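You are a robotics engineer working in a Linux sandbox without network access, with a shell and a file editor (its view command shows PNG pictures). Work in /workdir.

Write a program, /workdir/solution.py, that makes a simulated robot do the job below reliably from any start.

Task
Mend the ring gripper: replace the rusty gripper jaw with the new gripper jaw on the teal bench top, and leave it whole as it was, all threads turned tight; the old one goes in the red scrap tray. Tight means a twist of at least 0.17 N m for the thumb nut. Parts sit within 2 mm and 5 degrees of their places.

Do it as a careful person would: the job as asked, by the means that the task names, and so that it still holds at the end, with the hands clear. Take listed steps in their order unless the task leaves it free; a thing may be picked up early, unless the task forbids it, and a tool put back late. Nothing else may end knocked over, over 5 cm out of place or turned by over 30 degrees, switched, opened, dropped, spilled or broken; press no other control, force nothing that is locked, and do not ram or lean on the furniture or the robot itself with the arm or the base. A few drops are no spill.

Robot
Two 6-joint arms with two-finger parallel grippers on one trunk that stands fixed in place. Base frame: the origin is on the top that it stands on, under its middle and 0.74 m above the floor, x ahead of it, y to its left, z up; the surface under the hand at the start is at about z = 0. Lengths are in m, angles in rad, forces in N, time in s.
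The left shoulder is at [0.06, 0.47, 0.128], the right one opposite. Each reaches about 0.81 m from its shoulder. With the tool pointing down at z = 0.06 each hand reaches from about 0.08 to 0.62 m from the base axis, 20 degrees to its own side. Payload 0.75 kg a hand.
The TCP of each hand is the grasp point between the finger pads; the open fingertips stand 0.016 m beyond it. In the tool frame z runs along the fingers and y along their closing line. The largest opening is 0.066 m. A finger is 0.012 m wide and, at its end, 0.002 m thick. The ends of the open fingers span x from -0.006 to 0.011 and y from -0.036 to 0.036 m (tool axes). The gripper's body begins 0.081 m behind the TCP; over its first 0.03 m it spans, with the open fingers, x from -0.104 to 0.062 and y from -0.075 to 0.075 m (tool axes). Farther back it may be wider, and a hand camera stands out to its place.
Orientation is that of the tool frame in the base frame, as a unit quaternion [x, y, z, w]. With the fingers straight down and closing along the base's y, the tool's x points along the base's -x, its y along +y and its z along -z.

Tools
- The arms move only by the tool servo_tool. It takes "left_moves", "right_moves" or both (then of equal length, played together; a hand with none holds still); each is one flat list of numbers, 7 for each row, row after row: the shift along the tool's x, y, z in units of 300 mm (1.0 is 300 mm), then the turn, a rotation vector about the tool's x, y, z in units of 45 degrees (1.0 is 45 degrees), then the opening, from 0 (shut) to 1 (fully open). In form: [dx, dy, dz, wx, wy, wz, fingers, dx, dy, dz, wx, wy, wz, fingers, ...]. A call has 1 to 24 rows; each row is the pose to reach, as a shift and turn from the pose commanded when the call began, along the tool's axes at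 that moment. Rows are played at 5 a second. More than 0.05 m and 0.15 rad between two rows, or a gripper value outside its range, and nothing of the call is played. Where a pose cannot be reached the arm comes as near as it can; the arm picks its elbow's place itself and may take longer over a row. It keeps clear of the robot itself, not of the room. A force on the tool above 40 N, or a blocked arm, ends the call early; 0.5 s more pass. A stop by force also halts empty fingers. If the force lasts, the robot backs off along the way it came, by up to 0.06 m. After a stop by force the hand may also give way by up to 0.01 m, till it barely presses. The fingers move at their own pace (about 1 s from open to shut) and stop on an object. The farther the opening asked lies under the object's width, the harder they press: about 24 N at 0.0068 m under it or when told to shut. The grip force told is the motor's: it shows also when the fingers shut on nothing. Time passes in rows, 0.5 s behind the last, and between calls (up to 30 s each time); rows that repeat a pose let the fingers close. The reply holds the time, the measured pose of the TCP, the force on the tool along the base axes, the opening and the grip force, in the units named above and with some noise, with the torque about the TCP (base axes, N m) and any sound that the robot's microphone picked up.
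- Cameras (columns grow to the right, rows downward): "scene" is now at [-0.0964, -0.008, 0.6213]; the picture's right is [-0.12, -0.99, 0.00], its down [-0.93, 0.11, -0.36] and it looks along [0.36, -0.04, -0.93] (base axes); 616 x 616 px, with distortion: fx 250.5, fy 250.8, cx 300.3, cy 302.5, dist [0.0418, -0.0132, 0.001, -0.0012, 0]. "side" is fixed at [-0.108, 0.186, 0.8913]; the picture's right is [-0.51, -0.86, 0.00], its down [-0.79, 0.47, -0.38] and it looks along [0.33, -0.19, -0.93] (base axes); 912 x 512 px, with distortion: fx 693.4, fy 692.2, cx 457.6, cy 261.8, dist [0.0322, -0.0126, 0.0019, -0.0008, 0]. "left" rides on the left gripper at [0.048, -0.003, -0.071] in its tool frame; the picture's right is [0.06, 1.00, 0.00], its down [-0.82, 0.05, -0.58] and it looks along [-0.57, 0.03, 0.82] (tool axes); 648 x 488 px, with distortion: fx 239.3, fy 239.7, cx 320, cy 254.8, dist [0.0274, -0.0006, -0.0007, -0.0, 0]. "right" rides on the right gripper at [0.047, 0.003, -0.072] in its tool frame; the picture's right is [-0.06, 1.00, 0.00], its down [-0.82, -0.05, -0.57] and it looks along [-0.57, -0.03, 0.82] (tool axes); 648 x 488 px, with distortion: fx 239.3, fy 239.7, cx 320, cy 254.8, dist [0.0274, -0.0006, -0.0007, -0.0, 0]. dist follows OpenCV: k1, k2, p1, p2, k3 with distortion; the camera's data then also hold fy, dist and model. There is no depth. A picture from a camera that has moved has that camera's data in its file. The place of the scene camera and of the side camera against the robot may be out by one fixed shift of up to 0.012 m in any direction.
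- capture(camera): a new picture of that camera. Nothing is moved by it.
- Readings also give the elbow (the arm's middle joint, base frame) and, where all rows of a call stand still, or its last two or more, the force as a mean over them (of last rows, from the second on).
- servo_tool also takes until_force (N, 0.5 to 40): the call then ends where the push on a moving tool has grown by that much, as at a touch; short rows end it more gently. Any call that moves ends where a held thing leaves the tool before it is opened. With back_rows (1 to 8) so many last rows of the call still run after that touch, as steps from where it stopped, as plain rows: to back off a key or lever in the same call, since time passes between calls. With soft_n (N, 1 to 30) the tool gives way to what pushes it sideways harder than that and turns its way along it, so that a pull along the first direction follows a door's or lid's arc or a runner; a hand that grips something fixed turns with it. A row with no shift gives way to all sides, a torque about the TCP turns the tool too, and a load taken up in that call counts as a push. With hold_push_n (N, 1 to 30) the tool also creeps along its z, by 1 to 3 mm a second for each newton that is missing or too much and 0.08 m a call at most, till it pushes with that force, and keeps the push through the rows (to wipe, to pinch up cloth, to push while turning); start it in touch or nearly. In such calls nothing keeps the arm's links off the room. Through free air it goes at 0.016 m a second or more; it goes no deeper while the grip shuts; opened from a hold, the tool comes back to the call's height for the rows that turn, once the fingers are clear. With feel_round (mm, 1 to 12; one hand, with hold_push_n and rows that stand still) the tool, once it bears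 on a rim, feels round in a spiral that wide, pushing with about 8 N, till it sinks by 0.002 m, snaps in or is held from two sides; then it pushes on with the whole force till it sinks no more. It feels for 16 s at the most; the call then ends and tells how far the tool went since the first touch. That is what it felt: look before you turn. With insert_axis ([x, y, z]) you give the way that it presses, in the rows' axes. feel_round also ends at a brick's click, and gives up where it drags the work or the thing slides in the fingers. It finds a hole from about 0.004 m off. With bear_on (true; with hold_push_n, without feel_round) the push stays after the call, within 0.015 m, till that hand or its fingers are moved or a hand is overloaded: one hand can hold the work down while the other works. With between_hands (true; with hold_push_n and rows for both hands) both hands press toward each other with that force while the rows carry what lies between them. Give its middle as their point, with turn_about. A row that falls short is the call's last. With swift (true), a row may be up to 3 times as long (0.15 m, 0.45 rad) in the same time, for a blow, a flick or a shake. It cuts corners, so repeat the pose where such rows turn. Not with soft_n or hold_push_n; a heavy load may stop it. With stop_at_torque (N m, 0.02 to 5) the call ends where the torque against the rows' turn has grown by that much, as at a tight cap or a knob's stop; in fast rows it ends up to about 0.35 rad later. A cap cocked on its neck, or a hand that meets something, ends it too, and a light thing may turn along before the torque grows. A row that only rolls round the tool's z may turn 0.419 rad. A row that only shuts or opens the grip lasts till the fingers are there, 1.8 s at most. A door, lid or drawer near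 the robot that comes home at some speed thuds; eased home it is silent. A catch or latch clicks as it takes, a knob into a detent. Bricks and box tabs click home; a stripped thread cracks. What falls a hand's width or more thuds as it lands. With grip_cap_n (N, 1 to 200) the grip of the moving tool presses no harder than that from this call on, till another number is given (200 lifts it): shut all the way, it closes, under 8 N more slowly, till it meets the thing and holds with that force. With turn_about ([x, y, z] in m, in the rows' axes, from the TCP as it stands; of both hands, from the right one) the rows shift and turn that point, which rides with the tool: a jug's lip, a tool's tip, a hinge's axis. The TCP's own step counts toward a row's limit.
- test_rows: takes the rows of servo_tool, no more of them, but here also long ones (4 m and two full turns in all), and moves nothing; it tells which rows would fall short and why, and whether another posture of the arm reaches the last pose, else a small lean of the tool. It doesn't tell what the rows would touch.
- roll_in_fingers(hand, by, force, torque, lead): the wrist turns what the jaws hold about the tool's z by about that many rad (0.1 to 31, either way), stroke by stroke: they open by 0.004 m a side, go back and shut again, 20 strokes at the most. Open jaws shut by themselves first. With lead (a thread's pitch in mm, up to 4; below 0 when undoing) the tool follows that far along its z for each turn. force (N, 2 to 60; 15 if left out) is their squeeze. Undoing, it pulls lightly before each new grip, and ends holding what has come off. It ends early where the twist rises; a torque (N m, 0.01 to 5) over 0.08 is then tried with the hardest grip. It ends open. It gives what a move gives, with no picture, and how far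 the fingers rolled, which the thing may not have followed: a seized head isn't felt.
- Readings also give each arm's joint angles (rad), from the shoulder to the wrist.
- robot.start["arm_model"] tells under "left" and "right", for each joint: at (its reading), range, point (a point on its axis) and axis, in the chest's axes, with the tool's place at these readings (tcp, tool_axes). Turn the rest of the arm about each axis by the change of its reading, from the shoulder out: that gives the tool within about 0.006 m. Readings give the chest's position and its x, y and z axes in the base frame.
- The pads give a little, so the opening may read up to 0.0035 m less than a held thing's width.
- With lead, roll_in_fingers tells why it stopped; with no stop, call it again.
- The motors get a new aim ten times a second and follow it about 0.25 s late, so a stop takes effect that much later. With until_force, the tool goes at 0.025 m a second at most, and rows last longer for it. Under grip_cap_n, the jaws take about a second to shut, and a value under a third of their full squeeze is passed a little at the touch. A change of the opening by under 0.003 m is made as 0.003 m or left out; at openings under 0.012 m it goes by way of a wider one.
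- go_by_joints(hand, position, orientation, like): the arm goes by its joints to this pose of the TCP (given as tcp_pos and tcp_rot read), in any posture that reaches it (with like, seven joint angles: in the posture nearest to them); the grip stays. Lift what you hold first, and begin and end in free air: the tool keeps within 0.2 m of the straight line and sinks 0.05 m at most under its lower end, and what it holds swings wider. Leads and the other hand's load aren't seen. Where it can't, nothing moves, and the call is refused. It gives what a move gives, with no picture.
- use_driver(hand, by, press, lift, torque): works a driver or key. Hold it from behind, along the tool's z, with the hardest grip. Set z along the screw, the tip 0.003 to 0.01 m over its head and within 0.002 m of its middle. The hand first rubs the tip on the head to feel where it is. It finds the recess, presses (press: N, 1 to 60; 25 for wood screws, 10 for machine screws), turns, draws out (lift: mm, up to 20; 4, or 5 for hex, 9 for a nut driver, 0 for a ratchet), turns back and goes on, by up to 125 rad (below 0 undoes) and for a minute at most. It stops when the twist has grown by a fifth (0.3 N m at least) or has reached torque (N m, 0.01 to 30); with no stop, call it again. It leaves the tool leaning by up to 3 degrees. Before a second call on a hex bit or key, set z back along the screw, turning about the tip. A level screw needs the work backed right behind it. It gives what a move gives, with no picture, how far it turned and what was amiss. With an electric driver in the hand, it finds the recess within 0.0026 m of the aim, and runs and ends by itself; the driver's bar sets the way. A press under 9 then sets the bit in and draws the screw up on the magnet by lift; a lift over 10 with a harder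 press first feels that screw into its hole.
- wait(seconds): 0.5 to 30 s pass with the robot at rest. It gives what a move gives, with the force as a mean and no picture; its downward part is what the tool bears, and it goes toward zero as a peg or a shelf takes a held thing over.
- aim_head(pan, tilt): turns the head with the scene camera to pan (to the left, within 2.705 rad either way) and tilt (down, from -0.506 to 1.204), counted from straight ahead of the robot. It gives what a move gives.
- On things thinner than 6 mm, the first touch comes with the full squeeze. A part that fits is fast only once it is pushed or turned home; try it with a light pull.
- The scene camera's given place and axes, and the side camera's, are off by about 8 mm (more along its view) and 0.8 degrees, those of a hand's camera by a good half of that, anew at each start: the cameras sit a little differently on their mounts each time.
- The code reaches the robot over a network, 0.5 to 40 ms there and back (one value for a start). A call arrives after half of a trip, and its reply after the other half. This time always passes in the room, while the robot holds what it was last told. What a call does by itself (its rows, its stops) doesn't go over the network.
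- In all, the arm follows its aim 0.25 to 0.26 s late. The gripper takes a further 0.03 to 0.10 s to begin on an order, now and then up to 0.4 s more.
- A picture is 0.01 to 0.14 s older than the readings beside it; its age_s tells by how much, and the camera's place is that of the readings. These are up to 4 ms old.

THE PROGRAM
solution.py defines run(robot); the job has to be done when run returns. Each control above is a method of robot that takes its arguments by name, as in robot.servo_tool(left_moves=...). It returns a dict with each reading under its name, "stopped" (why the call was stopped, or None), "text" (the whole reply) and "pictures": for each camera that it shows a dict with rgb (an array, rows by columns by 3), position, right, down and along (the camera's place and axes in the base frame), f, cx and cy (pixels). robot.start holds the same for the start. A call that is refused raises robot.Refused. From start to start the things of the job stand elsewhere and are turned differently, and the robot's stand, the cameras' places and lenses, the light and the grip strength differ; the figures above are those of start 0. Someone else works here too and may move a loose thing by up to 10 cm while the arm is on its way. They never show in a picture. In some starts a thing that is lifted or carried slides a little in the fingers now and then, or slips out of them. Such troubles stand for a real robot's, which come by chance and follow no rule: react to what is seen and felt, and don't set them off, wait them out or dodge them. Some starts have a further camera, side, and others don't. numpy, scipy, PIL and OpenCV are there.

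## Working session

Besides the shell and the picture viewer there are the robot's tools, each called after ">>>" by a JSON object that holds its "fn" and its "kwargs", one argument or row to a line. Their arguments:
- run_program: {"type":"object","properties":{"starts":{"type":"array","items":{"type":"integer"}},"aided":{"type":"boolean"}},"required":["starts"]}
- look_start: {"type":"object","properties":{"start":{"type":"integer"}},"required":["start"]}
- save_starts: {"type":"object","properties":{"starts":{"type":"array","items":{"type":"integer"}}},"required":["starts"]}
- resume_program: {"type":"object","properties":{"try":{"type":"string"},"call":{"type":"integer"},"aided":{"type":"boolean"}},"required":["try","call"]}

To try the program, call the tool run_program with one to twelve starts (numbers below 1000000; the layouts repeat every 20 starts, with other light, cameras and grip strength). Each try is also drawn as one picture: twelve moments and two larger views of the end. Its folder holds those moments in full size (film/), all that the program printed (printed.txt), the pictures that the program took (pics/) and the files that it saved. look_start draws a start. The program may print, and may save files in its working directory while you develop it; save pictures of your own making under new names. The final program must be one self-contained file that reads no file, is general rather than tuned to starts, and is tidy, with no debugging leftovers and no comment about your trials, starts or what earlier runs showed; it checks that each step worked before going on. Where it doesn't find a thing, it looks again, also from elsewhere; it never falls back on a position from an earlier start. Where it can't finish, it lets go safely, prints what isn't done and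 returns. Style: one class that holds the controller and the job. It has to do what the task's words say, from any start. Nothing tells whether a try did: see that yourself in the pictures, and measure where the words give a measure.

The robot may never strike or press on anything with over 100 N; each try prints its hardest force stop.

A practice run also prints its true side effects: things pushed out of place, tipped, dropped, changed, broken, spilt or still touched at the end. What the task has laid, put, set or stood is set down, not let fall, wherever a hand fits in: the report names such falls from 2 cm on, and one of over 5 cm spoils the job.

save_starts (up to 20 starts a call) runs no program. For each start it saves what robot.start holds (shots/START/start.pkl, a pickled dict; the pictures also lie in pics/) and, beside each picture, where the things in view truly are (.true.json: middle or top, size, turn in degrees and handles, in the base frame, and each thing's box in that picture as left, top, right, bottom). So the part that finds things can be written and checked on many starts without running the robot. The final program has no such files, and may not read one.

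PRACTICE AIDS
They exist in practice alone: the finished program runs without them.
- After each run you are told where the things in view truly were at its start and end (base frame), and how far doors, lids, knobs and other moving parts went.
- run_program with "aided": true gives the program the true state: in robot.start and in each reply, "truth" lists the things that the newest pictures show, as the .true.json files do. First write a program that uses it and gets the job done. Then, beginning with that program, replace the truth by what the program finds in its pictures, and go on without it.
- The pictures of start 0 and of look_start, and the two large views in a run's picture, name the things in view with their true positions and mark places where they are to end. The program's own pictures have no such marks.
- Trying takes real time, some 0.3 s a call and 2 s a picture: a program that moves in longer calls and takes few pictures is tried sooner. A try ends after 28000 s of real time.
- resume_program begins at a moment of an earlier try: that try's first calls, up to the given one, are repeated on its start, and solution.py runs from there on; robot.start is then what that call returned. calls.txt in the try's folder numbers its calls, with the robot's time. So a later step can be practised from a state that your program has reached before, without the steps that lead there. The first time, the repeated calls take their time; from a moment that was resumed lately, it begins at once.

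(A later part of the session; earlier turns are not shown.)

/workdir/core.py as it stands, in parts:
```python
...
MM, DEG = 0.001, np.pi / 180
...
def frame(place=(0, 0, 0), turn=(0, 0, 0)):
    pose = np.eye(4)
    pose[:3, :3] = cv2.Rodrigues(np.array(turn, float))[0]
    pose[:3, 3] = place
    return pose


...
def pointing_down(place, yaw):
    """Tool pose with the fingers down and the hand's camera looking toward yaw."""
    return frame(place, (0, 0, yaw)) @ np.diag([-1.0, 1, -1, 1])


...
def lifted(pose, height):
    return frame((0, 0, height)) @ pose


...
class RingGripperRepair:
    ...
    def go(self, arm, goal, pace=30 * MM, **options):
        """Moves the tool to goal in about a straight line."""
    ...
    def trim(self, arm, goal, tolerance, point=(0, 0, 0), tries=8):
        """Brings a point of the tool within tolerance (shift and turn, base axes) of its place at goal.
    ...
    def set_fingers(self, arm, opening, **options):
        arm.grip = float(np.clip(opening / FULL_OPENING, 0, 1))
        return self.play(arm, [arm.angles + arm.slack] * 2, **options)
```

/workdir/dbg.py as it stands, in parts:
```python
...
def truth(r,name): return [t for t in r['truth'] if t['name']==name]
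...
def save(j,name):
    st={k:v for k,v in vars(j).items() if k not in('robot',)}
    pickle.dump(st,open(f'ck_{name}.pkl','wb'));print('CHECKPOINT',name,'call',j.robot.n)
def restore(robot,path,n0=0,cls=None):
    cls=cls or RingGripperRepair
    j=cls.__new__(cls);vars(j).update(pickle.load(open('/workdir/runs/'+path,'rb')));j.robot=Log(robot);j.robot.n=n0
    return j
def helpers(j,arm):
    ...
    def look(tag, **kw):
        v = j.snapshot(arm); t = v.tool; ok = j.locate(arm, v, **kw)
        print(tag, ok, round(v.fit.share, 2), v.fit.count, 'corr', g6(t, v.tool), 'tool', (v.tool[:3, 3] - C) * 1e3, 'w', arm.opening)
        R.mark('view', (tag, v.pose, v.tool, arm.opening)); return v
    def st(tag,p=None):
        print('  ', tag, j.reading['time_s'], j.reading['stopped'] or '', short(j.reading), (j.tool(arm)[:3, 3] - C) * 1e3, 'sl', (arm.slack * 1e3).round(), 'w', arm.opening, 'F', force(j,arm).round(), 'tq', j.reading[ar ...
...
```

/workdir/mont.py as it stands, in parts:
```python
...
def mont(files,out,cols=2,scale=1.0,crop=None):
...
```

View /workdir/start0/pics/000_side.png

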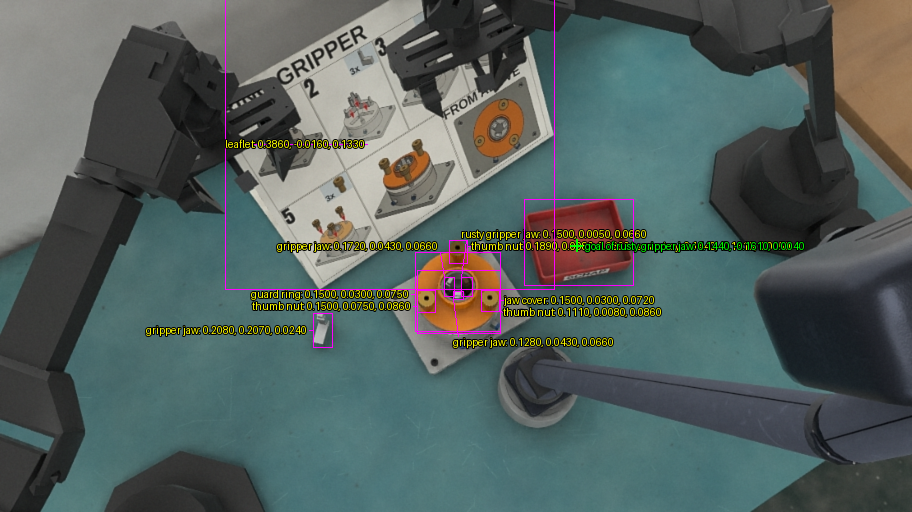

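View /workdir/start0/pics/000_scene.png

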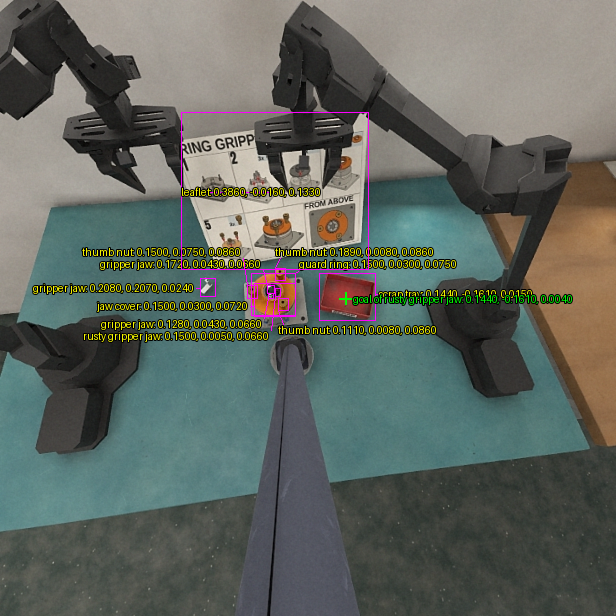

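```bash
cd /workdir && ls runs runs/007_start7 runs/007_start7/pics | head -120; cat layouts.txt | head -40; cat shots/7/*/000_scene.true.json 2>/dev/null | head -80; ls shots/7
```

```text
runs:
002_start7
003_start7
004_start12
004_start4
004_start7
005_start7
006_start7
007_start7

runs/007_start7:
calls.txt
ck_nut0.pkl
ck_nut1.pkl
ck_nut2.pkl
ck_nutsoff.pkl
film
film.png
log.pkl
pics
printed.txt
solution.py

runs/007_start7/pics:
000_left.json
000_left.png
000_right.json
000_right.png
000_scene.json
000_scene.png
000_side.json
000_side.png
004_left.json
004_left.png
005_left.json
005_left.png
007_left.json
007_left.png
010_left.json
010_left.png
012_left.json
012_left.png
017_left.json
017_left.png
028_left.json
028_left.png
095_left.json
095_left.png
103_left.json
103_left.png
111_left.json
111_left.png
112_left.json
112_left.png
115_left.json
115_left.png
117_left.json
117_left.png
120_left.json
120_left.png
122_left.json
122_left.png
126_left.json
126_left.png
132_left.json
132_left.png
138_left.json
138_left.png
224_left.json
224_left.png
227_left.json
227_left.png
229_left.json
229_left.png
232_left.json
232_left.png
234_left.json
234_left.png
237_left.json
237_left.png
243_left.json
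243_left.png
252_left.json
252_left.png
321_left.json
321_left.png
323_left.json
323_left.png
325_left.json
325_left.png
329_left.json
329_left.png
331_left.json
331_left.png
334_left.json
334_left.png
338_left.json
338_left.png
-- 0 ['scene', 'right', 'left', 'side'] [0.292, 0.2008, 0.2847] [0.2841, -0.0574, 0.2666] [-0.124, 1.201] [-0.0002, -0.0001, 0.128] [1.0, 0.0004, 0.0] [-0.0964 -0.008   0.6213] 250.5 239.3 (488, 648, 3)
    gripper jaw [0.208, 0.207, 0.024] [0.033, 0.014, 0.048] 138.0 0
    gripper jaw [0.172, 0.043, 0.066] [0.033, 0.014, 0.048] 30.0 0
    gripper jaw [0.128, 0.043, 0.066] [0.033, 0.014, 0.048] 150.0 0
    jaw cover [0.15, 0.03, 0.072] [0.11, 0.11, 0.024] -90.0 0
    guard ring [0.15, 0.03, 0.075] [0.11, 0.11, 0.02] -90.0 0
    thumb nut [0.189, 0.008, 0.086] [0.022, 0.022, 0.034] -90.0 0
    thumb nut [0.15, 0.075, 0.086] [0.022, 0.022, 0.034] -90.0 0
    thumb nut [0.111, 0.008, 0.086] [0.022, 0.022, 0.034] -90.0 0
    rusty gripper jaw [0.15, 0.005, 0.066] [0.033, 0.014, 0.048] -90.0 0
    leaflet [0.386, -0.016, 0.133] [0.42, 0.193, 0.265] -84.0 0
    scrap tray [0.144, -0.161, 0.015] [0.13, 0.1, 0.03] -109.0 0
-- 1 ['scene', 'right', 'left', 'side'] [0.3156, 0.1624, 0.2963] [0.3349, -0.1163, 0.2444] [-0.473, 1.201] [0.0, -0.0001, 0.1281] [1.0, 0.0, 0.0] [-0.1029 -0.0292  0.6212] 250.0 239.3 (488, 648, 3)
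    gripper jaw [0.175, 0.157, 0.024] [0.033, 0.014, 0.048] -172.0 0
    gripper jaw [0.172, 0.043, 0.066] [0.033, 0.014, 0.048] 30.0 0
    gripper jaw [0.128, 0.043, 0.066] [0.033, 0.014, 0.048] 150.0 0
    jaw cover [0.15, 0.03, 0.072] [0.11, 0.11, 0.024] -90.0 0
    guard ring [0.15, 0.03, 0.075] [0.11, 0.11, 0.02] -90.0 0
    thumb nut [0.189, 0.008, 0.086] [0.022, 0.022, 0.034] -90.0 0
    thumb nut [0.15, 0.075, 0.086] [0.022, 0.022, 0.034] -90.0 0
    thumb nut [0.111, 0.008, 0.086] [0.022, 0.022, 0.034] -90.0 0
    rusty gripper jaw [0.15, 0.005, 0.066] [0.033, 0.014, 0.048] -90.0 0
    leaflet [0.361, -0.068, 0.133] [0.42, 0.193, 0.265] -99.0 0
    scrap tray [0.11, -0.286, 0.015] [0.13, 0.1, 0.03] -100.0 0
-- 2 ['scene', 'right', 'left', 'side'] [0.2902, 0.0146, 0.2424] [0.3201, -0.3545, 0.2454] [-0.236, 1.197] [-0.0, -0.0001, 0.128] [1.0, 0.0, 0.0] [-0.0975 -0.015   0.6214] 301.2 239.3 (488, 648, 3)
    gripper jaw [0.338, -0.141, 0.024] [0.033, 0.014, 0.048] 54.0 0
    gripper jaw [0.272, -0.057, 0.066] [0.033, 0.014, 0.048] 30.0 0
    gripper jaw [0.228, -0.057, 0.066] [0.033, 0.014, 0.048] 150.0 0
    jaw cover [0.25, -0.07, 0.072] [0.11, 0.11, 0.024] -90.0 0
    guard ring [0.25, -0.07, 0.075] [0.11, 0.11, 0.02] -90.0 0
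    thumb nut [0.289, -0.092, 0.086] [0.022, 0.022, 0.034] -90.0 0
    thumb nut [0.25, -0.025, 0.086] [0.022, 0.022, 0.034] -90.0 0
    thumb nut [0.211, -0.092, 0.086] [0.022, 0.022, 0.034] -90.0 0
    rusty gripper jaw [0.25, -0.095, 0.066] [0.033, 0.014, 0.048] -90.0 0
    leaflet [0.5, -0.042, 0.133] [0.42, 0.193, 0.265] -92.0 0
    scrap tray [0.215, -0.284, 0.015] [0.13, 0.1, 0.03] -72.0 0
-- 3 ['scene', 'right', 'left', 'side'] [0.3967, 0.4696, 0.2972] [0.329, -0.3867, 0.3022] [-0.279, 1.201] [0.0, -0.0001, 0.1279] [1.0, 0.0004, 0.0] [-0.0984 -0.0177  0.6212] 288.4 239.3 (488, 648, 3)
    gripper jaw [0.066, 0.105, 0.024] [0.033, 0.014, 0.048] 116.0 0
    gripper jaw [0.172, -0.057, 0.066] [0.033, 0.014, 0.048] 30.0 0
    gripper jaw [0.128, -0.057, 0.066] [0.033, 0.014, 0.048] 150.0 0
{"time_s": 0.0, "things": [{"name": "gripper jaw", "centre": [0.324, 0.161, 0.024], "size": [0.033, 0.014, 0.048], "yaw": -156.0, "tilt": 0, "foot_top_z": [0.0, 0.048], "box": [232, 300, 244, 317]}, {"name": "gripper jaw", "centre": [0.272, 0.043, 0.066], "size": [0.033, 0.014, 0.048], "yaw": 30.0, "tilt": 0, "foot_top_z": [0.042, 0.09], "box": [275, 312, 282, 320]}, {"name": "gripper jaw", "centre": [0.228, 0.043, 0.066], "size": [0.033, 0.014, 0.048], "yaw": 150.0, "tilt": 0, "foot_top_z": [0.042, 0.09]}, {"name": "jaw cover", "centre": [0.25, 0.03, 0.072], "size": [0.11, 0.11, 0.024], "yaw": -90.0, "tilt": 0, "foot_top_z": [0.06, 0.084], "box": [265, 310, 301, 340]}, {"name": "guard ring", "centre": [0.25, 0.03, 0.075], "size": [0.11, 0.11, 0.02], "yaw": -90.0, "tilt": 0, "foot_top_z": [0.065, 0.085], "box": [260, 303, 301, 339]}, {"name": "thumb nut", "centre": [0.289, 0.008, 0.086], "size": [0.022, 0.022, 0.034], "yaw": -90.0, "tilt": 0, "foot_top_z": [0.069, 0.103], "box": [283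, 297, 292, 308]}, {"name": "thumb nut", "centre": [0.25, 0.075, 0.086], "size": [0.022, 0.022, 0.034], "yaw": -90.0, "tilt": 0, "foot_top_z": [0.069, 0.103], "box": [258, 311, 267, 323]}, {"name": "thumb nut", "centre": [0.211, 0.008, 0.086], "size": [0.022, 0.022, 0.034], "yaw": -90.0, "tilt": 0, "foot_top_z": [0.069, 0.103], "box": [284, 322, 294, 334]}, {"name": "rusty gripper jaw", "centre": [0.25, 0.005, 0.066], "size": [0.033, 0.014, 0.048], "yaw": -90.0, "tilt": 0, "foot_top_z": [0.042, 0.09]}, {"name": "red scrap tray", "top": [0.147, -0.201, 0.004], "size": [0.12, 0.09], "yaw": -96.0}, {"name": "leaflet", "centre": [0.503, 0.026, 0.133], "size": [0.42, 0.193, 0.265], "yaw": -90.0, "tilt": 0, "foot_top_z": [0.0, 0.265], "box": [207, 182, 349, 292]}, {"name": "scrap tray", "centre": [0.147, -0.201, 0.015], "size": [0.13, 0.1, 0.03], "yaw": -96.0, "tilt": 0, "foot_top_z": [0.0, 0.03], "box": [343, 336, 399, 378]}]}pics
start.pkl
```

```bash
cd /workdir && cat mont.py && python3 mont.py 2 1 runs/007_start7/pics/028_left.png runs/007_start7/pics/112_left.png runs/007_start7/pics/120_left.png runs/007_start7/pics/338_left.png
```

```text
import sys,cv2,numpy as np,glob
def mont(files,out,cols=2,scale=1.0,crop=None):
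    ims=[]
    for f in files:
        im=cv2.imread(f)
        if crop: im=im[crop[1]:crop[3],crop[0]:crop[2]]
        im=cv2.resize(im,None,fx=scale,fy=scale,interpolation=cv2.INTER_CUBIC if scale>1 else cv2.INTER_AREA)
        cv2.putText(im,f.split('/')[-1][:-4],(5,18),0,0.6,(0,255,255),2)
        ims.append(im)
    H=max(i.shape[0] for i in ims);W=max(i.shape[1] for i in ims)
    ims=[np.pad(i,((0,H-i.shape[0]),(0,W-i.shape[1]),(0,0))) for i in ims]
    while len(ims)%cols: ims.append(np.zeros_like(ims[0]))
    cv2.imwrite(out,np.vstack([np.hstack(ims[i:i+cols]) for i in range(0,len(ims),cols)]))
if __name__=='__main__':
    a=sys.argv
    crop=None
    if ',' in a[3]: crop=[int(x) for x in a[3].split(',')]; fs=a[4:]
    else: fs=a[3:]
    mont(fs,'v/m.png',int(a[1]),float(a[2]),crop)
```

View /workdir/v/m.png

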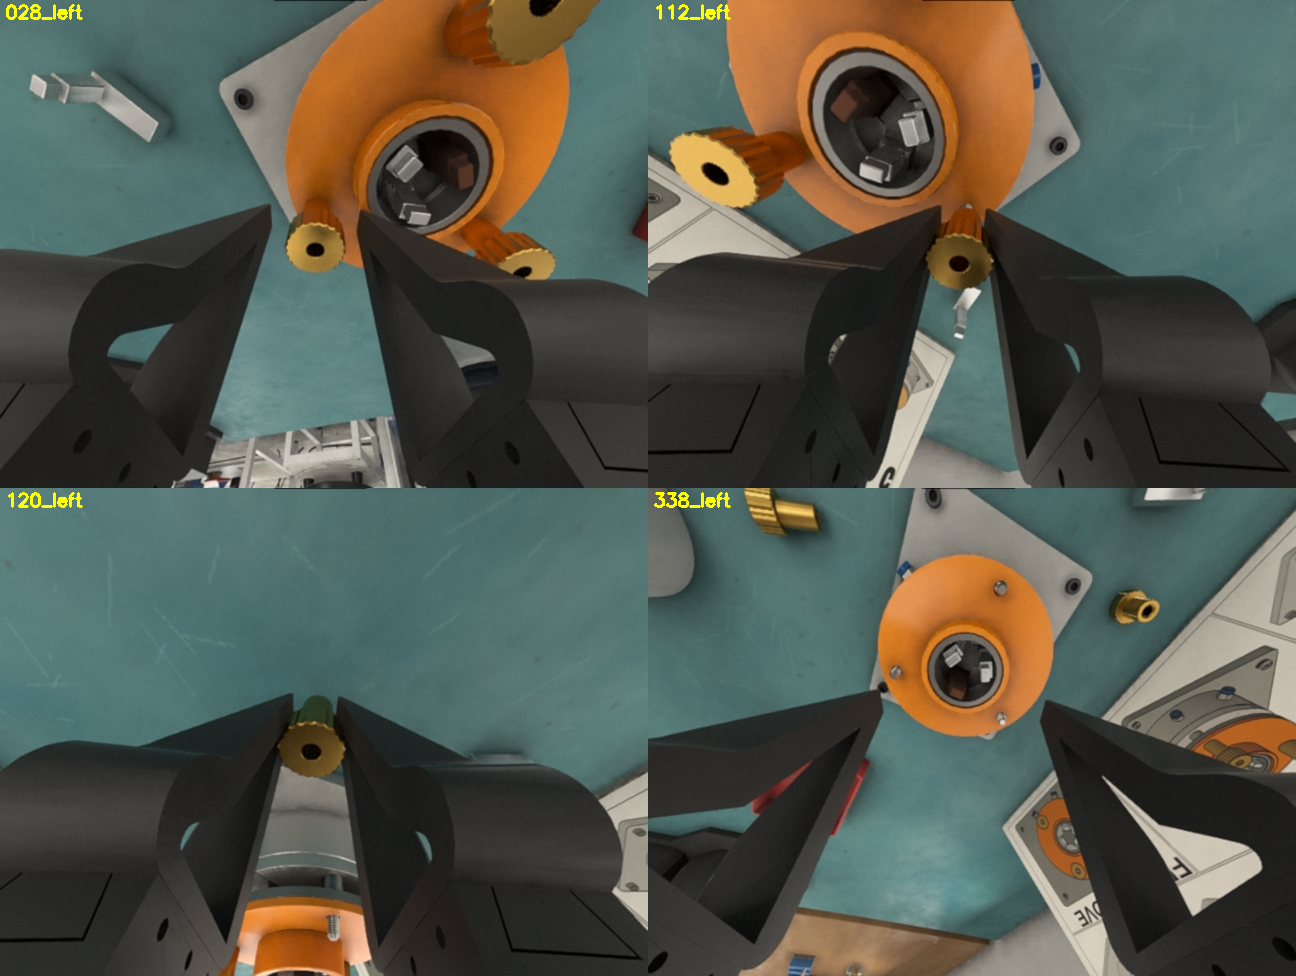

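```bash
cd /workdir && cat > solution.py <<'EOF'
import sys; sys.path.insert(0, '/workdir')
from dbg import *
def tr(j,name): 
    t=truth(j.reading,name); return [(x['centre'],x['yaw'],x['tilt']) for x in t]
def run(robot):
    j = restore(robot,'007_start7/ck_nutsoff.pkl',298); arm=j.arms['left']; C=j.fixture[:3,3]; R=j.robot; look, st = helpers(j, arm)
    tol = np.r_[.6 * MM, .6 * MM, 1.5 * MM, [.7 * DEG] * 3]
    yaw=-1.57
    def hold(p,z,yaw): return pointing_down([p[0],p[1],z],yaw)@frame((-3*MM,0,0))
    for k,y in enumerate((-.2,-2.8)):
        j.go(arm,pointing_down(C+[0,0,.125],y)); look('bare')
    for name,tz,seat,spot in (('ring',.088,.065,(.24,.27)),('cover',.084,.060,(.11,.22))):
        j.set_fingers(arm,.066)
        g=hold(C,tz,yaw)
        j.go(arm,lifted(g,.025)); look('above')
        j.go(arm,g); j.trim(arm,g,tol,tries=3); look('at'); j.trim(arm,g,tol,tries=3); st('at')
        j.set_fingers(arm,0); st('shut'); look('shut'); print(tr(j,'guard ring'),tr(j,'jaw cover'))
        j.mounted.pop(name)
        for dz in (.008,.02,.04):
            j.go(arm,lifted(g,dz),pace=.005); st('up'); look('up',learn=False); print(tr(j,'guard ring'),tr(j,'jaw cover'))
        j.go(arm,lifted(g,.07)); 
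        j.go(arm,hold(spot,tz+.07,yaw)); look('carry',learn=False)
        j.go(arm,hold(spot,tz-seat+.01,yaw)); j.go(arm,hold(spot,tz-seat-.004,yaw),pace=.005); st('down'); look('down',learn=False)
        j.set_fingers(arm,.066); j.go(arm,hold(spot,.06,yaw)); look('left',learn=False);print(tr(j,'guard ring'),tr(j,'jaw cover'))
        j.go(arm,hold(spot,.10,yaw)); look('left',learn=False)
        j.go(arm,hold(spot,.15,yaw))
        for y in (-.2,-1.57,-2.8):
            j.go(arm,pointing_down(C+[0,0,.125],y)); look('bare')
        j.go(arm,pointing_down(C+[0,.08,.11],-1.57)); look('bare')
        j.go(arm,pointing_down(C+[-.07,0,.11],0)); look('bare')
        j.go(arm,pointing_down(C+[0,0,.14],-1.57))
        save(j,name+'off')
EOF
```

```text
(no output)
```

>>> {"fn": "resume_program", "kwargs": {
  "try": "007_start7",
  "call": 298,
  "aided": true
}}

```text
start 7: the program ran to its end; ended at 499 s after 88 calls; force stops 1, the hardest at 58 N; side effects: none; picture: runs/008_start7/film.png
truly, at the start (base frame, m): gripper jaw middle [0.324, 0.161, 0.024], turned -156.0 degrees; gripper jaw middle [0.272, 0.043, 0.066], turned 30.0 degrees; gripper jaw middle [0.228, 0.043, 0.066], turned 150.0 degrees; jaw cover middle [0.25, 0.03, 0.072], turned -90.0 degrees; guard ring middle [0.25, 0.03, 0.075], turned -90.0 degrees; thumb nut middle [0.289, 0.008, 0.086], turned -90.0 degrees; thumb nut middle [0.25, 0.075, 0.086], turned -90.0 degrees; thumb nut middle [0.211, 0.008, 0.086], turned -90.0 degrees; rusty gripper jaw middle [0.25, 0.005, 0.066], turned -90.0 degrees; red scrap tray top [0.147, -0.201, 0.004], turned -96.0 degrees; leaflet middle [0.503, 0.026, 0.133], turned -90.0 degrees; scrap tray middle [0.147, -0.201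, 0.015], turned -96.0 degrees
truly, at the end (base frame, m): gripper jaw middle [0.324, 0.161, 0.024], turned -156.0 degrees; gripper jaw middle [0.272, 0.043, 0.066], turned 30.0 degrees; gripper jaw middle [0.228, 0.043, 0.066], turned 150.0 degrees; jaw cover middle [0.117, 0.22, 0.012], turned -90.0 degrees; guard ring middle [0.241, 0.268, 0.01], turned -90.0 degrees; thumb nut middle [0.353, 0.106, 0.017], turned 140.0 degrees; thumb nut middle [0.201, 0.161, 0.017], turned 121.0 degrees; thumb nut middle [0.114, 0.051, 0.01], turned 119.0 degrees; rusty gripper jaw middle [0.25, 0.005, 0.066], turned -90.0 degrees; red scrap tray top [0.147, -0.201, 0.004], turned -96.0 degrees; leaflet middle [0.504, 0.026, 0.133], turned -90.0 degrees; scrap tray middle [0.147, -0.201, 0.015], turned -96.0 degrees
658
at True 0.82 45 corr [ 0.14  0.02 -0.49  0.1   0.02 -0.01] tool [ 0.36 -3.82 81.08] w 0.0658
   at 463.3  stops so far: 1, the hardest at 58 N [-0.46 -1.83 82.11] sl [  4. -20.   3.   1. -10.   5.] w 0.0658 F [-1.  2. -4.] tq 0.01 
   shut 464.7  stops so far: 1, the hardest at 58 N [-0.75 -2.63 82.49] sl [  2. -18.   2.   1.  -6.   2.] w 0.043 F [ 2. -4. -1.] tq -0.03 
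shut True 0.81 44 corr [ 0.61  0.19 -0.41 -0.07  0.29  0.05] tool [-0.14 -2.44 82.08] w 0.043
[([0.241, 0.268, 0.01], -90.0, 0)] [([0.249, 0.03, 0.072], -90.0, 0)]
   up 465.8  stops so far: 1, the hardest at 58 N [-0.11 -2.13 86.11] sl [  4. -24. -15.  -4.   8.   3.] w 0.043 F [-1.  0. -8.] tq -0.01 
up False 0.53 19 corr [ 0.  0.  0. -0. -0. -0.] tool [-0.11 -2.13 86.11] w 0.043
[([0.241, 0.268, 0.01], -90.0, 0)] [([0.25, 0.03, 0.076], -90.0, 0)]
   up 467.0  stops so far: 1, the hardest at 58 N [ 0.33 -1.95 96.26] sl [  4. -31.  -9.  -2.   4.  -1.] w 0.043 F [ 1. -2. -8.] tq -0.03 
up False 0.51 22 corr [ 0.  0.  0. -0. -0. -0.] tool [ 0.33 -1.95 96.26] w 0.043
[([0.241, 0.268, 0.01], -90.0, 0)] [([0.25, 0.031, 0.086], -90.0, 1)]
   up 468.6  stops so far: 1, the hardest at 58 N [ -0.09  -1.88 116.66] sl [  2. -31.  -8.  -1.   1.   1.] w 0.043 F [ 1. -2. -8.] tq -0.03 
up False 0.58 37 corr [0. 0. 0. 0. 0. 0.] tool [ -0.09  -1.88 116.66] w 0.043
[([0.241, 0.268, 0.01], -90.0, 0)] [([0.25, 0.031, 0.107], -90.0, 1)]
carry False 0.76 29 corr [ 0.  0.  0.  0. -0. -0.] tool [-139.58  187.03  155.7 ] w 0.043
   down 475.2  stops so far: 1, the hardest at 58 N [-139.7   188.13   22.78] sl [ 5. 27.  7. -3. -8.  7.] w 0.043 F [-1.  4. 20.] tq 0.0 
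down False 0.8 28 corr [ 0.  0.  0.  0. -0. -0.] tool [-139.7   188.13   22.78] w 0.043
left False 0.75 39 corr [ 0.  0.  0.  0. -0.  0.] tool [-139.05  186.75   59.95] w 0.066
[([0.241, 0.268, 0.01], -90.0, 0)] [([0.117, 0.22, 0.012], -90.0, 0)]
left True 0.81 43 corr [-0.37  0.21 -0.32  0.03  0.07 -0.02] tool [-139.73  186.97  100.43] w 0.066
bare True 0.94 90 corr [-0.21  0.02  0.11 -0.04 -0.08 -0.02] tool [  0.09   0.93 122.42] w 0.066
bare True 0.86 80 corr [ 0.25  0.1   0.34 -0.09 -0.02  0.14] tool [ -0.37  -0.39 121.11] w 0.066
bare True 0.94 97 corr [ 0.08 -0.18  0.07 -0.06  0.1  -0.04] tool [ -0.09  -1.07 124.24] w 0.066
bare True 0.95 56 corr [ 0.16  0.1  -0.21  0.   -0.04 -0.05] tool [  0.    78.87 106.5 ] w 0.066
bare True 0.95 75 corr [-0.2   0.02 -0.01  0.   -0.03 -0.1 ] tool [-69.11   0.32 111.1 ] w 0.066
CHECKPOINT coveroff call 386
```

```bash
cd /workdir && head -40 runs/008_start7/printed.txt | cut -c1-220; ls runs/008_start7/pics | grep png | tr '\n' ' '
```

```text
bare True 0.94 197 corr [-0.24  0.22  0.02 -0.03 -0.09 -0.07] tool [  0.44  -0.77 124.24] w 0.066
bare True 0.94 193 corr [ 0.08 -0.04 -0.23  0.11  0.04  0.06] tool [ -0.23  -0.42 121.21] w 0.066
above True 0.92 153 corr [-0.13  0.18 -0.15  0.01  0.11 -0.07] tool [  0.63  -2.79 110.8 ] w 0.066
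at True 0.85 129 corr [-0.09 -0.03 -0.33  0.02 -0.03 -0.01] tool [-1.72 -2.35 86.16] w 0.066
   at 420.5  stops so far: 1, the hardest at 58 N [-1.63 -2.32 86.88] sl [  2. -19.   9.  -8. -10.   3.] w 0.066 F [ 2. -3. -2.] tq -0.04 
   shut 421.8  stops so far: 1, the hardest at 58 N [-0.14 -1.92 87.06] sl [  4. -17.   7.  -4.  -7.   2.] w 0.0506 F [ 3. -6. -0.] tq -0.01 
shut True 0.8 113 corr [ 0.09 -0.45 -0.41 -0.05  0.04  0.18] tool [-0.05 -2.37 86.65] w 0.0506
[([0.25, 0.03, 0.075], -90.0, 0)] [([0.25, 0.03, 0.072], -90.0, 0)]
   up 423.0  stops so far: 1, the hardest at 58 N [-0.51 -2.64 91.16] sl [  2. -26.  -7.  -4.   3.  -7.] w 0.0506 F [ 1.  0. -7.] tq 0.01 
up True 0.82 50 corr [ 0.31 -0.01 -0.19  0.05  0.06  0.02] tool [-0.2  -2.65 90.97] w 0.0506
[([0.25, 0.03, 0.079], -90.0, 0)] [([0.25, 0.03, 0.072], -90.0, 0)]
   up 424.2  stops so far: 1, the hardest at 58 N [ -0.37  -3.16 100.88] sl [  2. -33.  -4.  -3.   2.  -6.] w 0.0506 F [ 0. -2. -7.] tq 0.02 
up True 0.72 46 corr [ 0.09  0.04 -0.21  0.03  0.06  0.02] tool [ -0.28  -3.12 100.67] w 0.0506
[([0.249, 0.03, 0.089], -90.0, 0)] [([0.25, 0.03, 0.072], -90.0, 0)]
   up 425.8  stops so far: 1, the hardest at 58 N [ -0.2   -3.19 121.27] sl [  2. -32.  -4.  -3.   2.  -6.] w 0.0506 F [ 1. -0. -7.] tq -0.02 
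up True 0.69 58 corr [-0.02  0.14 -0.13 -0.06  0.06 -0.  ] tool [ -0.22  -3.05 121.13] w 0.0506
[([0.249, 0.03, 0.109], -90.0, 0)] [([0.25, 0.03, 0.072], -90.0, 0)]
carry False 0.53 63 corr [ 0.  0.  0. -0.  0.  0.] tool [-10.79 237.63 158.71] w 0.0506
   down 432.2  stops so far: 1, the hardest at 58 N [-11.19 235.78  22.21] sl [ -2.  25.  12. -13.  -8.  11.] w 0.0506 F [-3.  2. 21.] tq -0.08 
down True 0.73 64 corr [-0.15  0.54 -0.36  0.02  0.    0.05] tool [-11.35 236.33  21.85] w 0.0506
left True 0.8 73 corr [-0.08  0.37 -0.4   0.05  0.03  0.03] tool [ -8.32 235.21  60.59] w 0.0658
[([0.241, 0.268, 0.01], -90.0, 0)] [([0.25, 0.03, 0.072], -90.0, 0)]
left True 0.81 95 corr [ 0.05  0.41 -0.36  0.02  0.03  0.  ] tool [-10.09 236.52  99.92] w 0.0658
bare True 0.99 113 corr [-0.06  0.03  0.21 -0.02 -0.04 -0.04] tool [  1.11   0.94 123.91] w 0.0658
bare True 0.95 90 corr [ 0.2  -0.05 -0.13  0.02  0.13  0.01] tool [  1.99  -1.84 125.82] w 0.0658
bare True 0.95 112 corr [ 0.38 -0.16  0.05  0.06  0.09 -0.  ] tool [  1.07  -0.75 124.73] w 0.0658
bare True 0.92 81 corr [ 0.09  0.39  0.19 -0.06  0.04 -0.02] tool [  0.34  79.36 107.98] w 0.0658
bare True 0.94 91 corr [-0.62  0.19  0.32  0.01 -0.03 -0.02] tool [-68.82   0.4  111.07] w 0.0658
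CHECKPOINT ringoff call 344
above True 0.88 63 corr [ 0.19 -0.11  0.08  0.02  0.01 -0.05] tool [  0.81  -2.38 107.58] w 0.0658
at True 0.82 45 corr [ 0.14  0.02 -0.49  0.1   0.02 -0.01] tool [ 0.36 -3.82 81.08] w 0.0658
   at 463.3  stops so far: 1, the hardest at 58 N [-0.46 -1.83 82.11] sl [  4. -20.   3.   1. -10.   5.] w 0.0658 F [-1.  2. -4.] tq 0.01 
   shut 464.7  stops so far: 1, the hardest at 58 N [-0.75 -2.63 82.49] sl [  2. -18.   2.   1.  -6.   2.] w 0.043 F [ 2. -4. -1.] tq -0.03 
shut True 0.81 44 corr [ 0.61  0.19 -0.41 -0.07  0.29  0.05] tool [-0.14 -2.44 82.08] w 0.043
[([0.241, 0.268, 0.01], -90.0, 0)] [([0.249, 0.03, 0.072], -90.0, 0)]
   up 465.8  stops so far: 1, the hardest at 58 N [-0.11 -2.13 86.11] sl [  4. -24. -15.  -4.   8.   3.] w 0.043 F [-1.  0. -8.] tq -0.01 
up False 0.53 19 corr [ 0.  0.  0. -0. -0. -0.] tool [-0.11 -2.13 86.11] w 0.043
[([0.241, 0.268, 0.01], -90.0, 0)] [([0.25, 0.03, 0.076], -90.0, 0)]
   up 467.0  stops so far: 1, the hardest at 58 N [ 0.33 -1.95 96.26] sl [  4. -31.  -9.  -2.   4.  -1.] w 0.043 F [ 1. -2. -8.] tq -0.03 
up False 0.51 22 corr [ 0.  0.  0. -0. -0. -0.] tool [ 0.33 -1.95 96.26] w 0.043
339_left.png 341_left.png 343_left.png 347_left.png 352_left.png 357_left.png 359_left.png 361_left.png 363_left.png 366_left.png 369_left.png 372_left.png 374_left.png 378_left.png 380_left.png 382_left.png 384_left.png 386_left.png 390_left.png 395_left.png 401_left.png 403_left.png 405_left.png 407_left.png 410_left.png 413_left.png 416_left.png 418_left.png 421_left.png 423_left.png 426_left.png 428_left.png 430_left.png 
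```

```bash
cd /workdir/runs/008_start7/pics && python3 - <<'EOF'
import sys; sys.path.insert(0,'/workdir')
from mont import mont
mont([f'{n}_left.png' for n in (352,363,372,380)],'/workdir/v/m.png',2,1)
mont([f'{n}_left.png' for n in (407,421,423,428)],'/workdir/v/m2.png',2,1)
EOF
```

```text
(no output)
```

View /workdir/v/m.png

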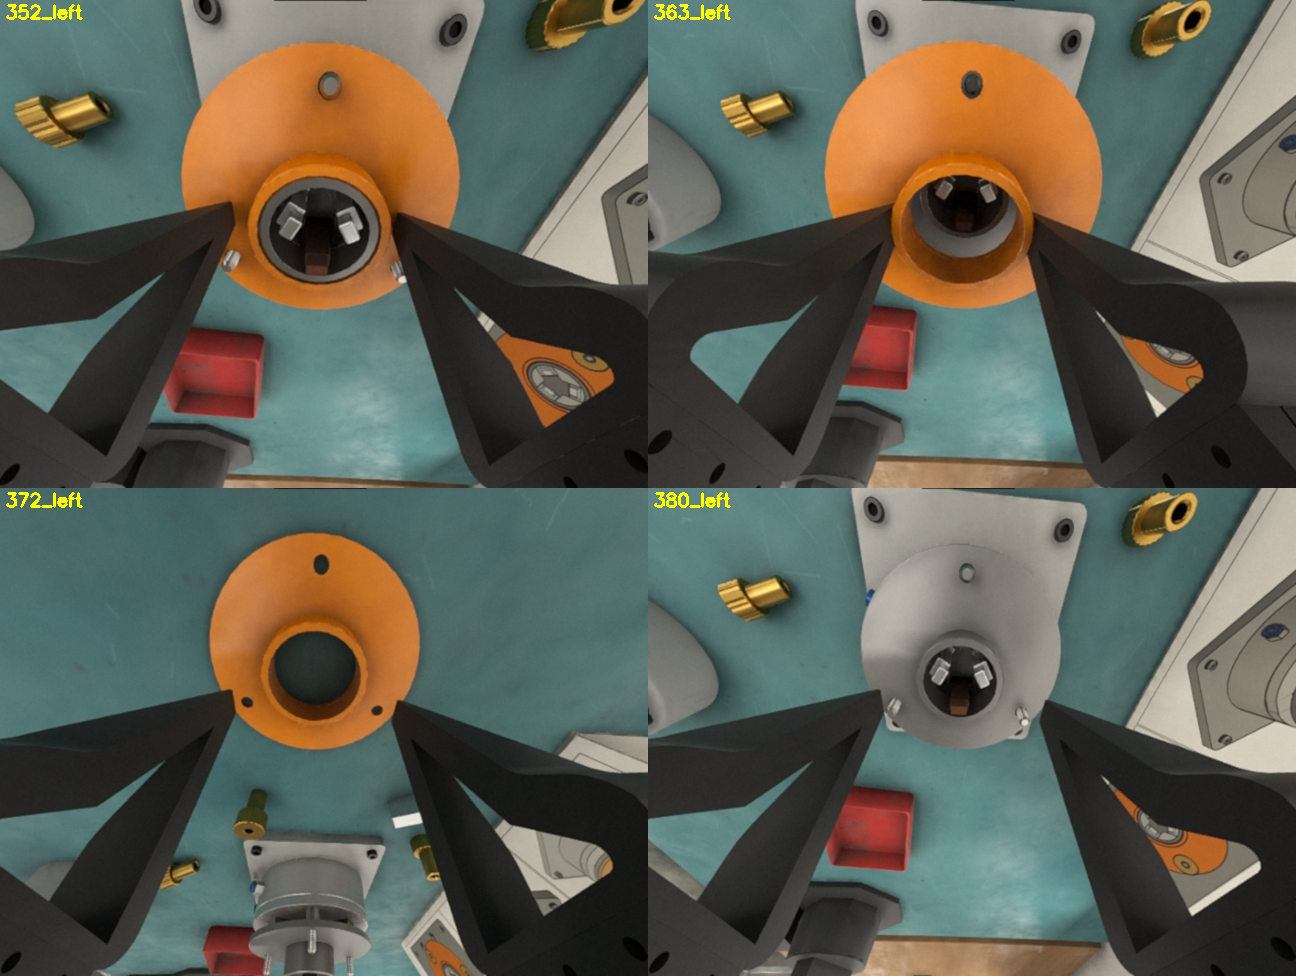

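View /workdir/v/m2.png

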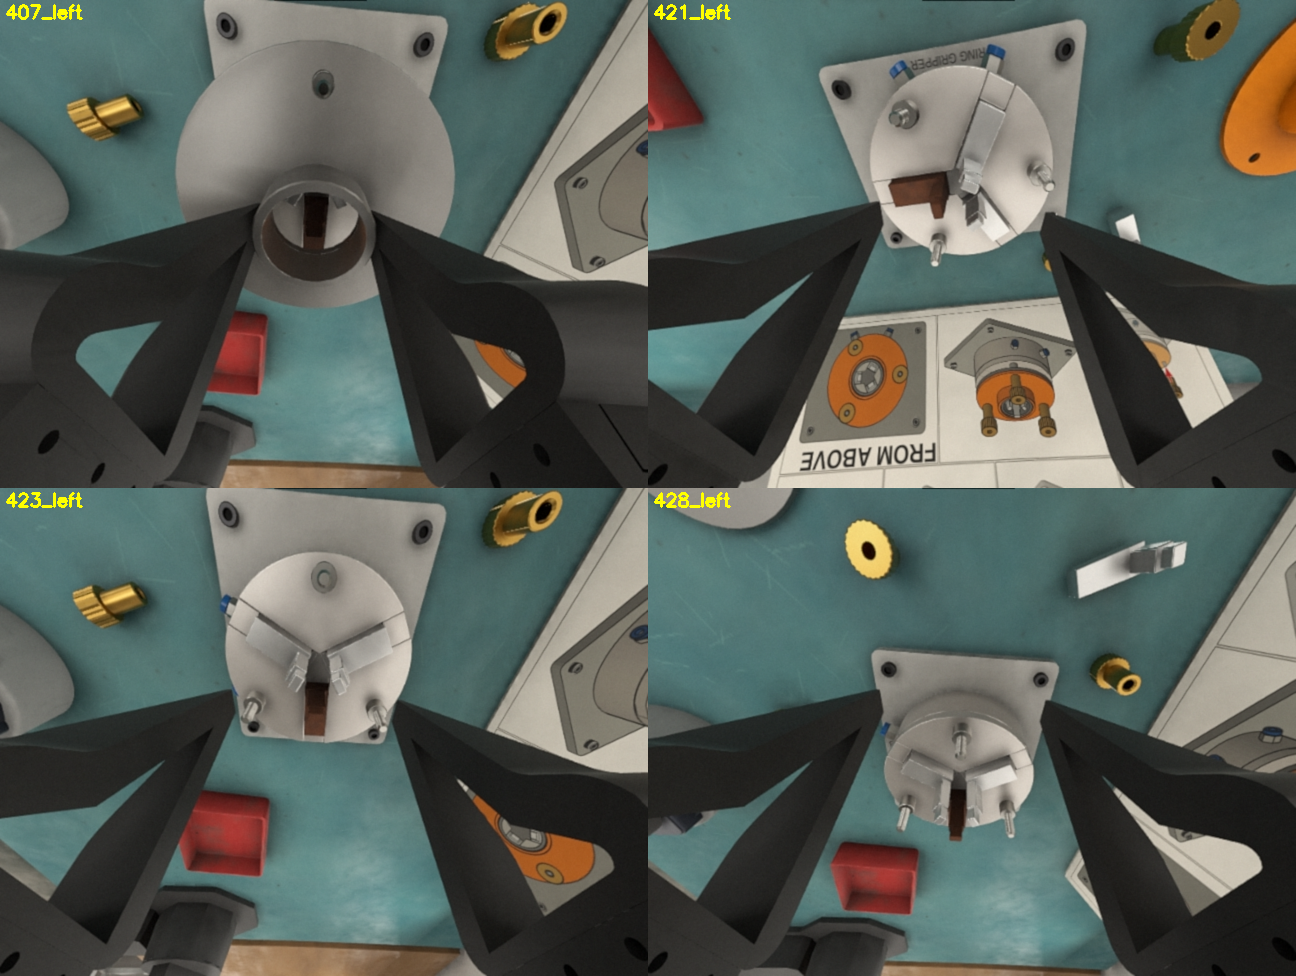

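```bash
cd /workdir/runs/008_start7/pics && python3 - <<'EOF'
import sys; sys.path.insert(0,'/workdir')
from mont import mont
mont([f'{n}_left.png' for n in (421,423,426,430)],'/workdir/v/m.png',2,2.8,(205,45,435,280))
EOF
```

```text
(no output)
```

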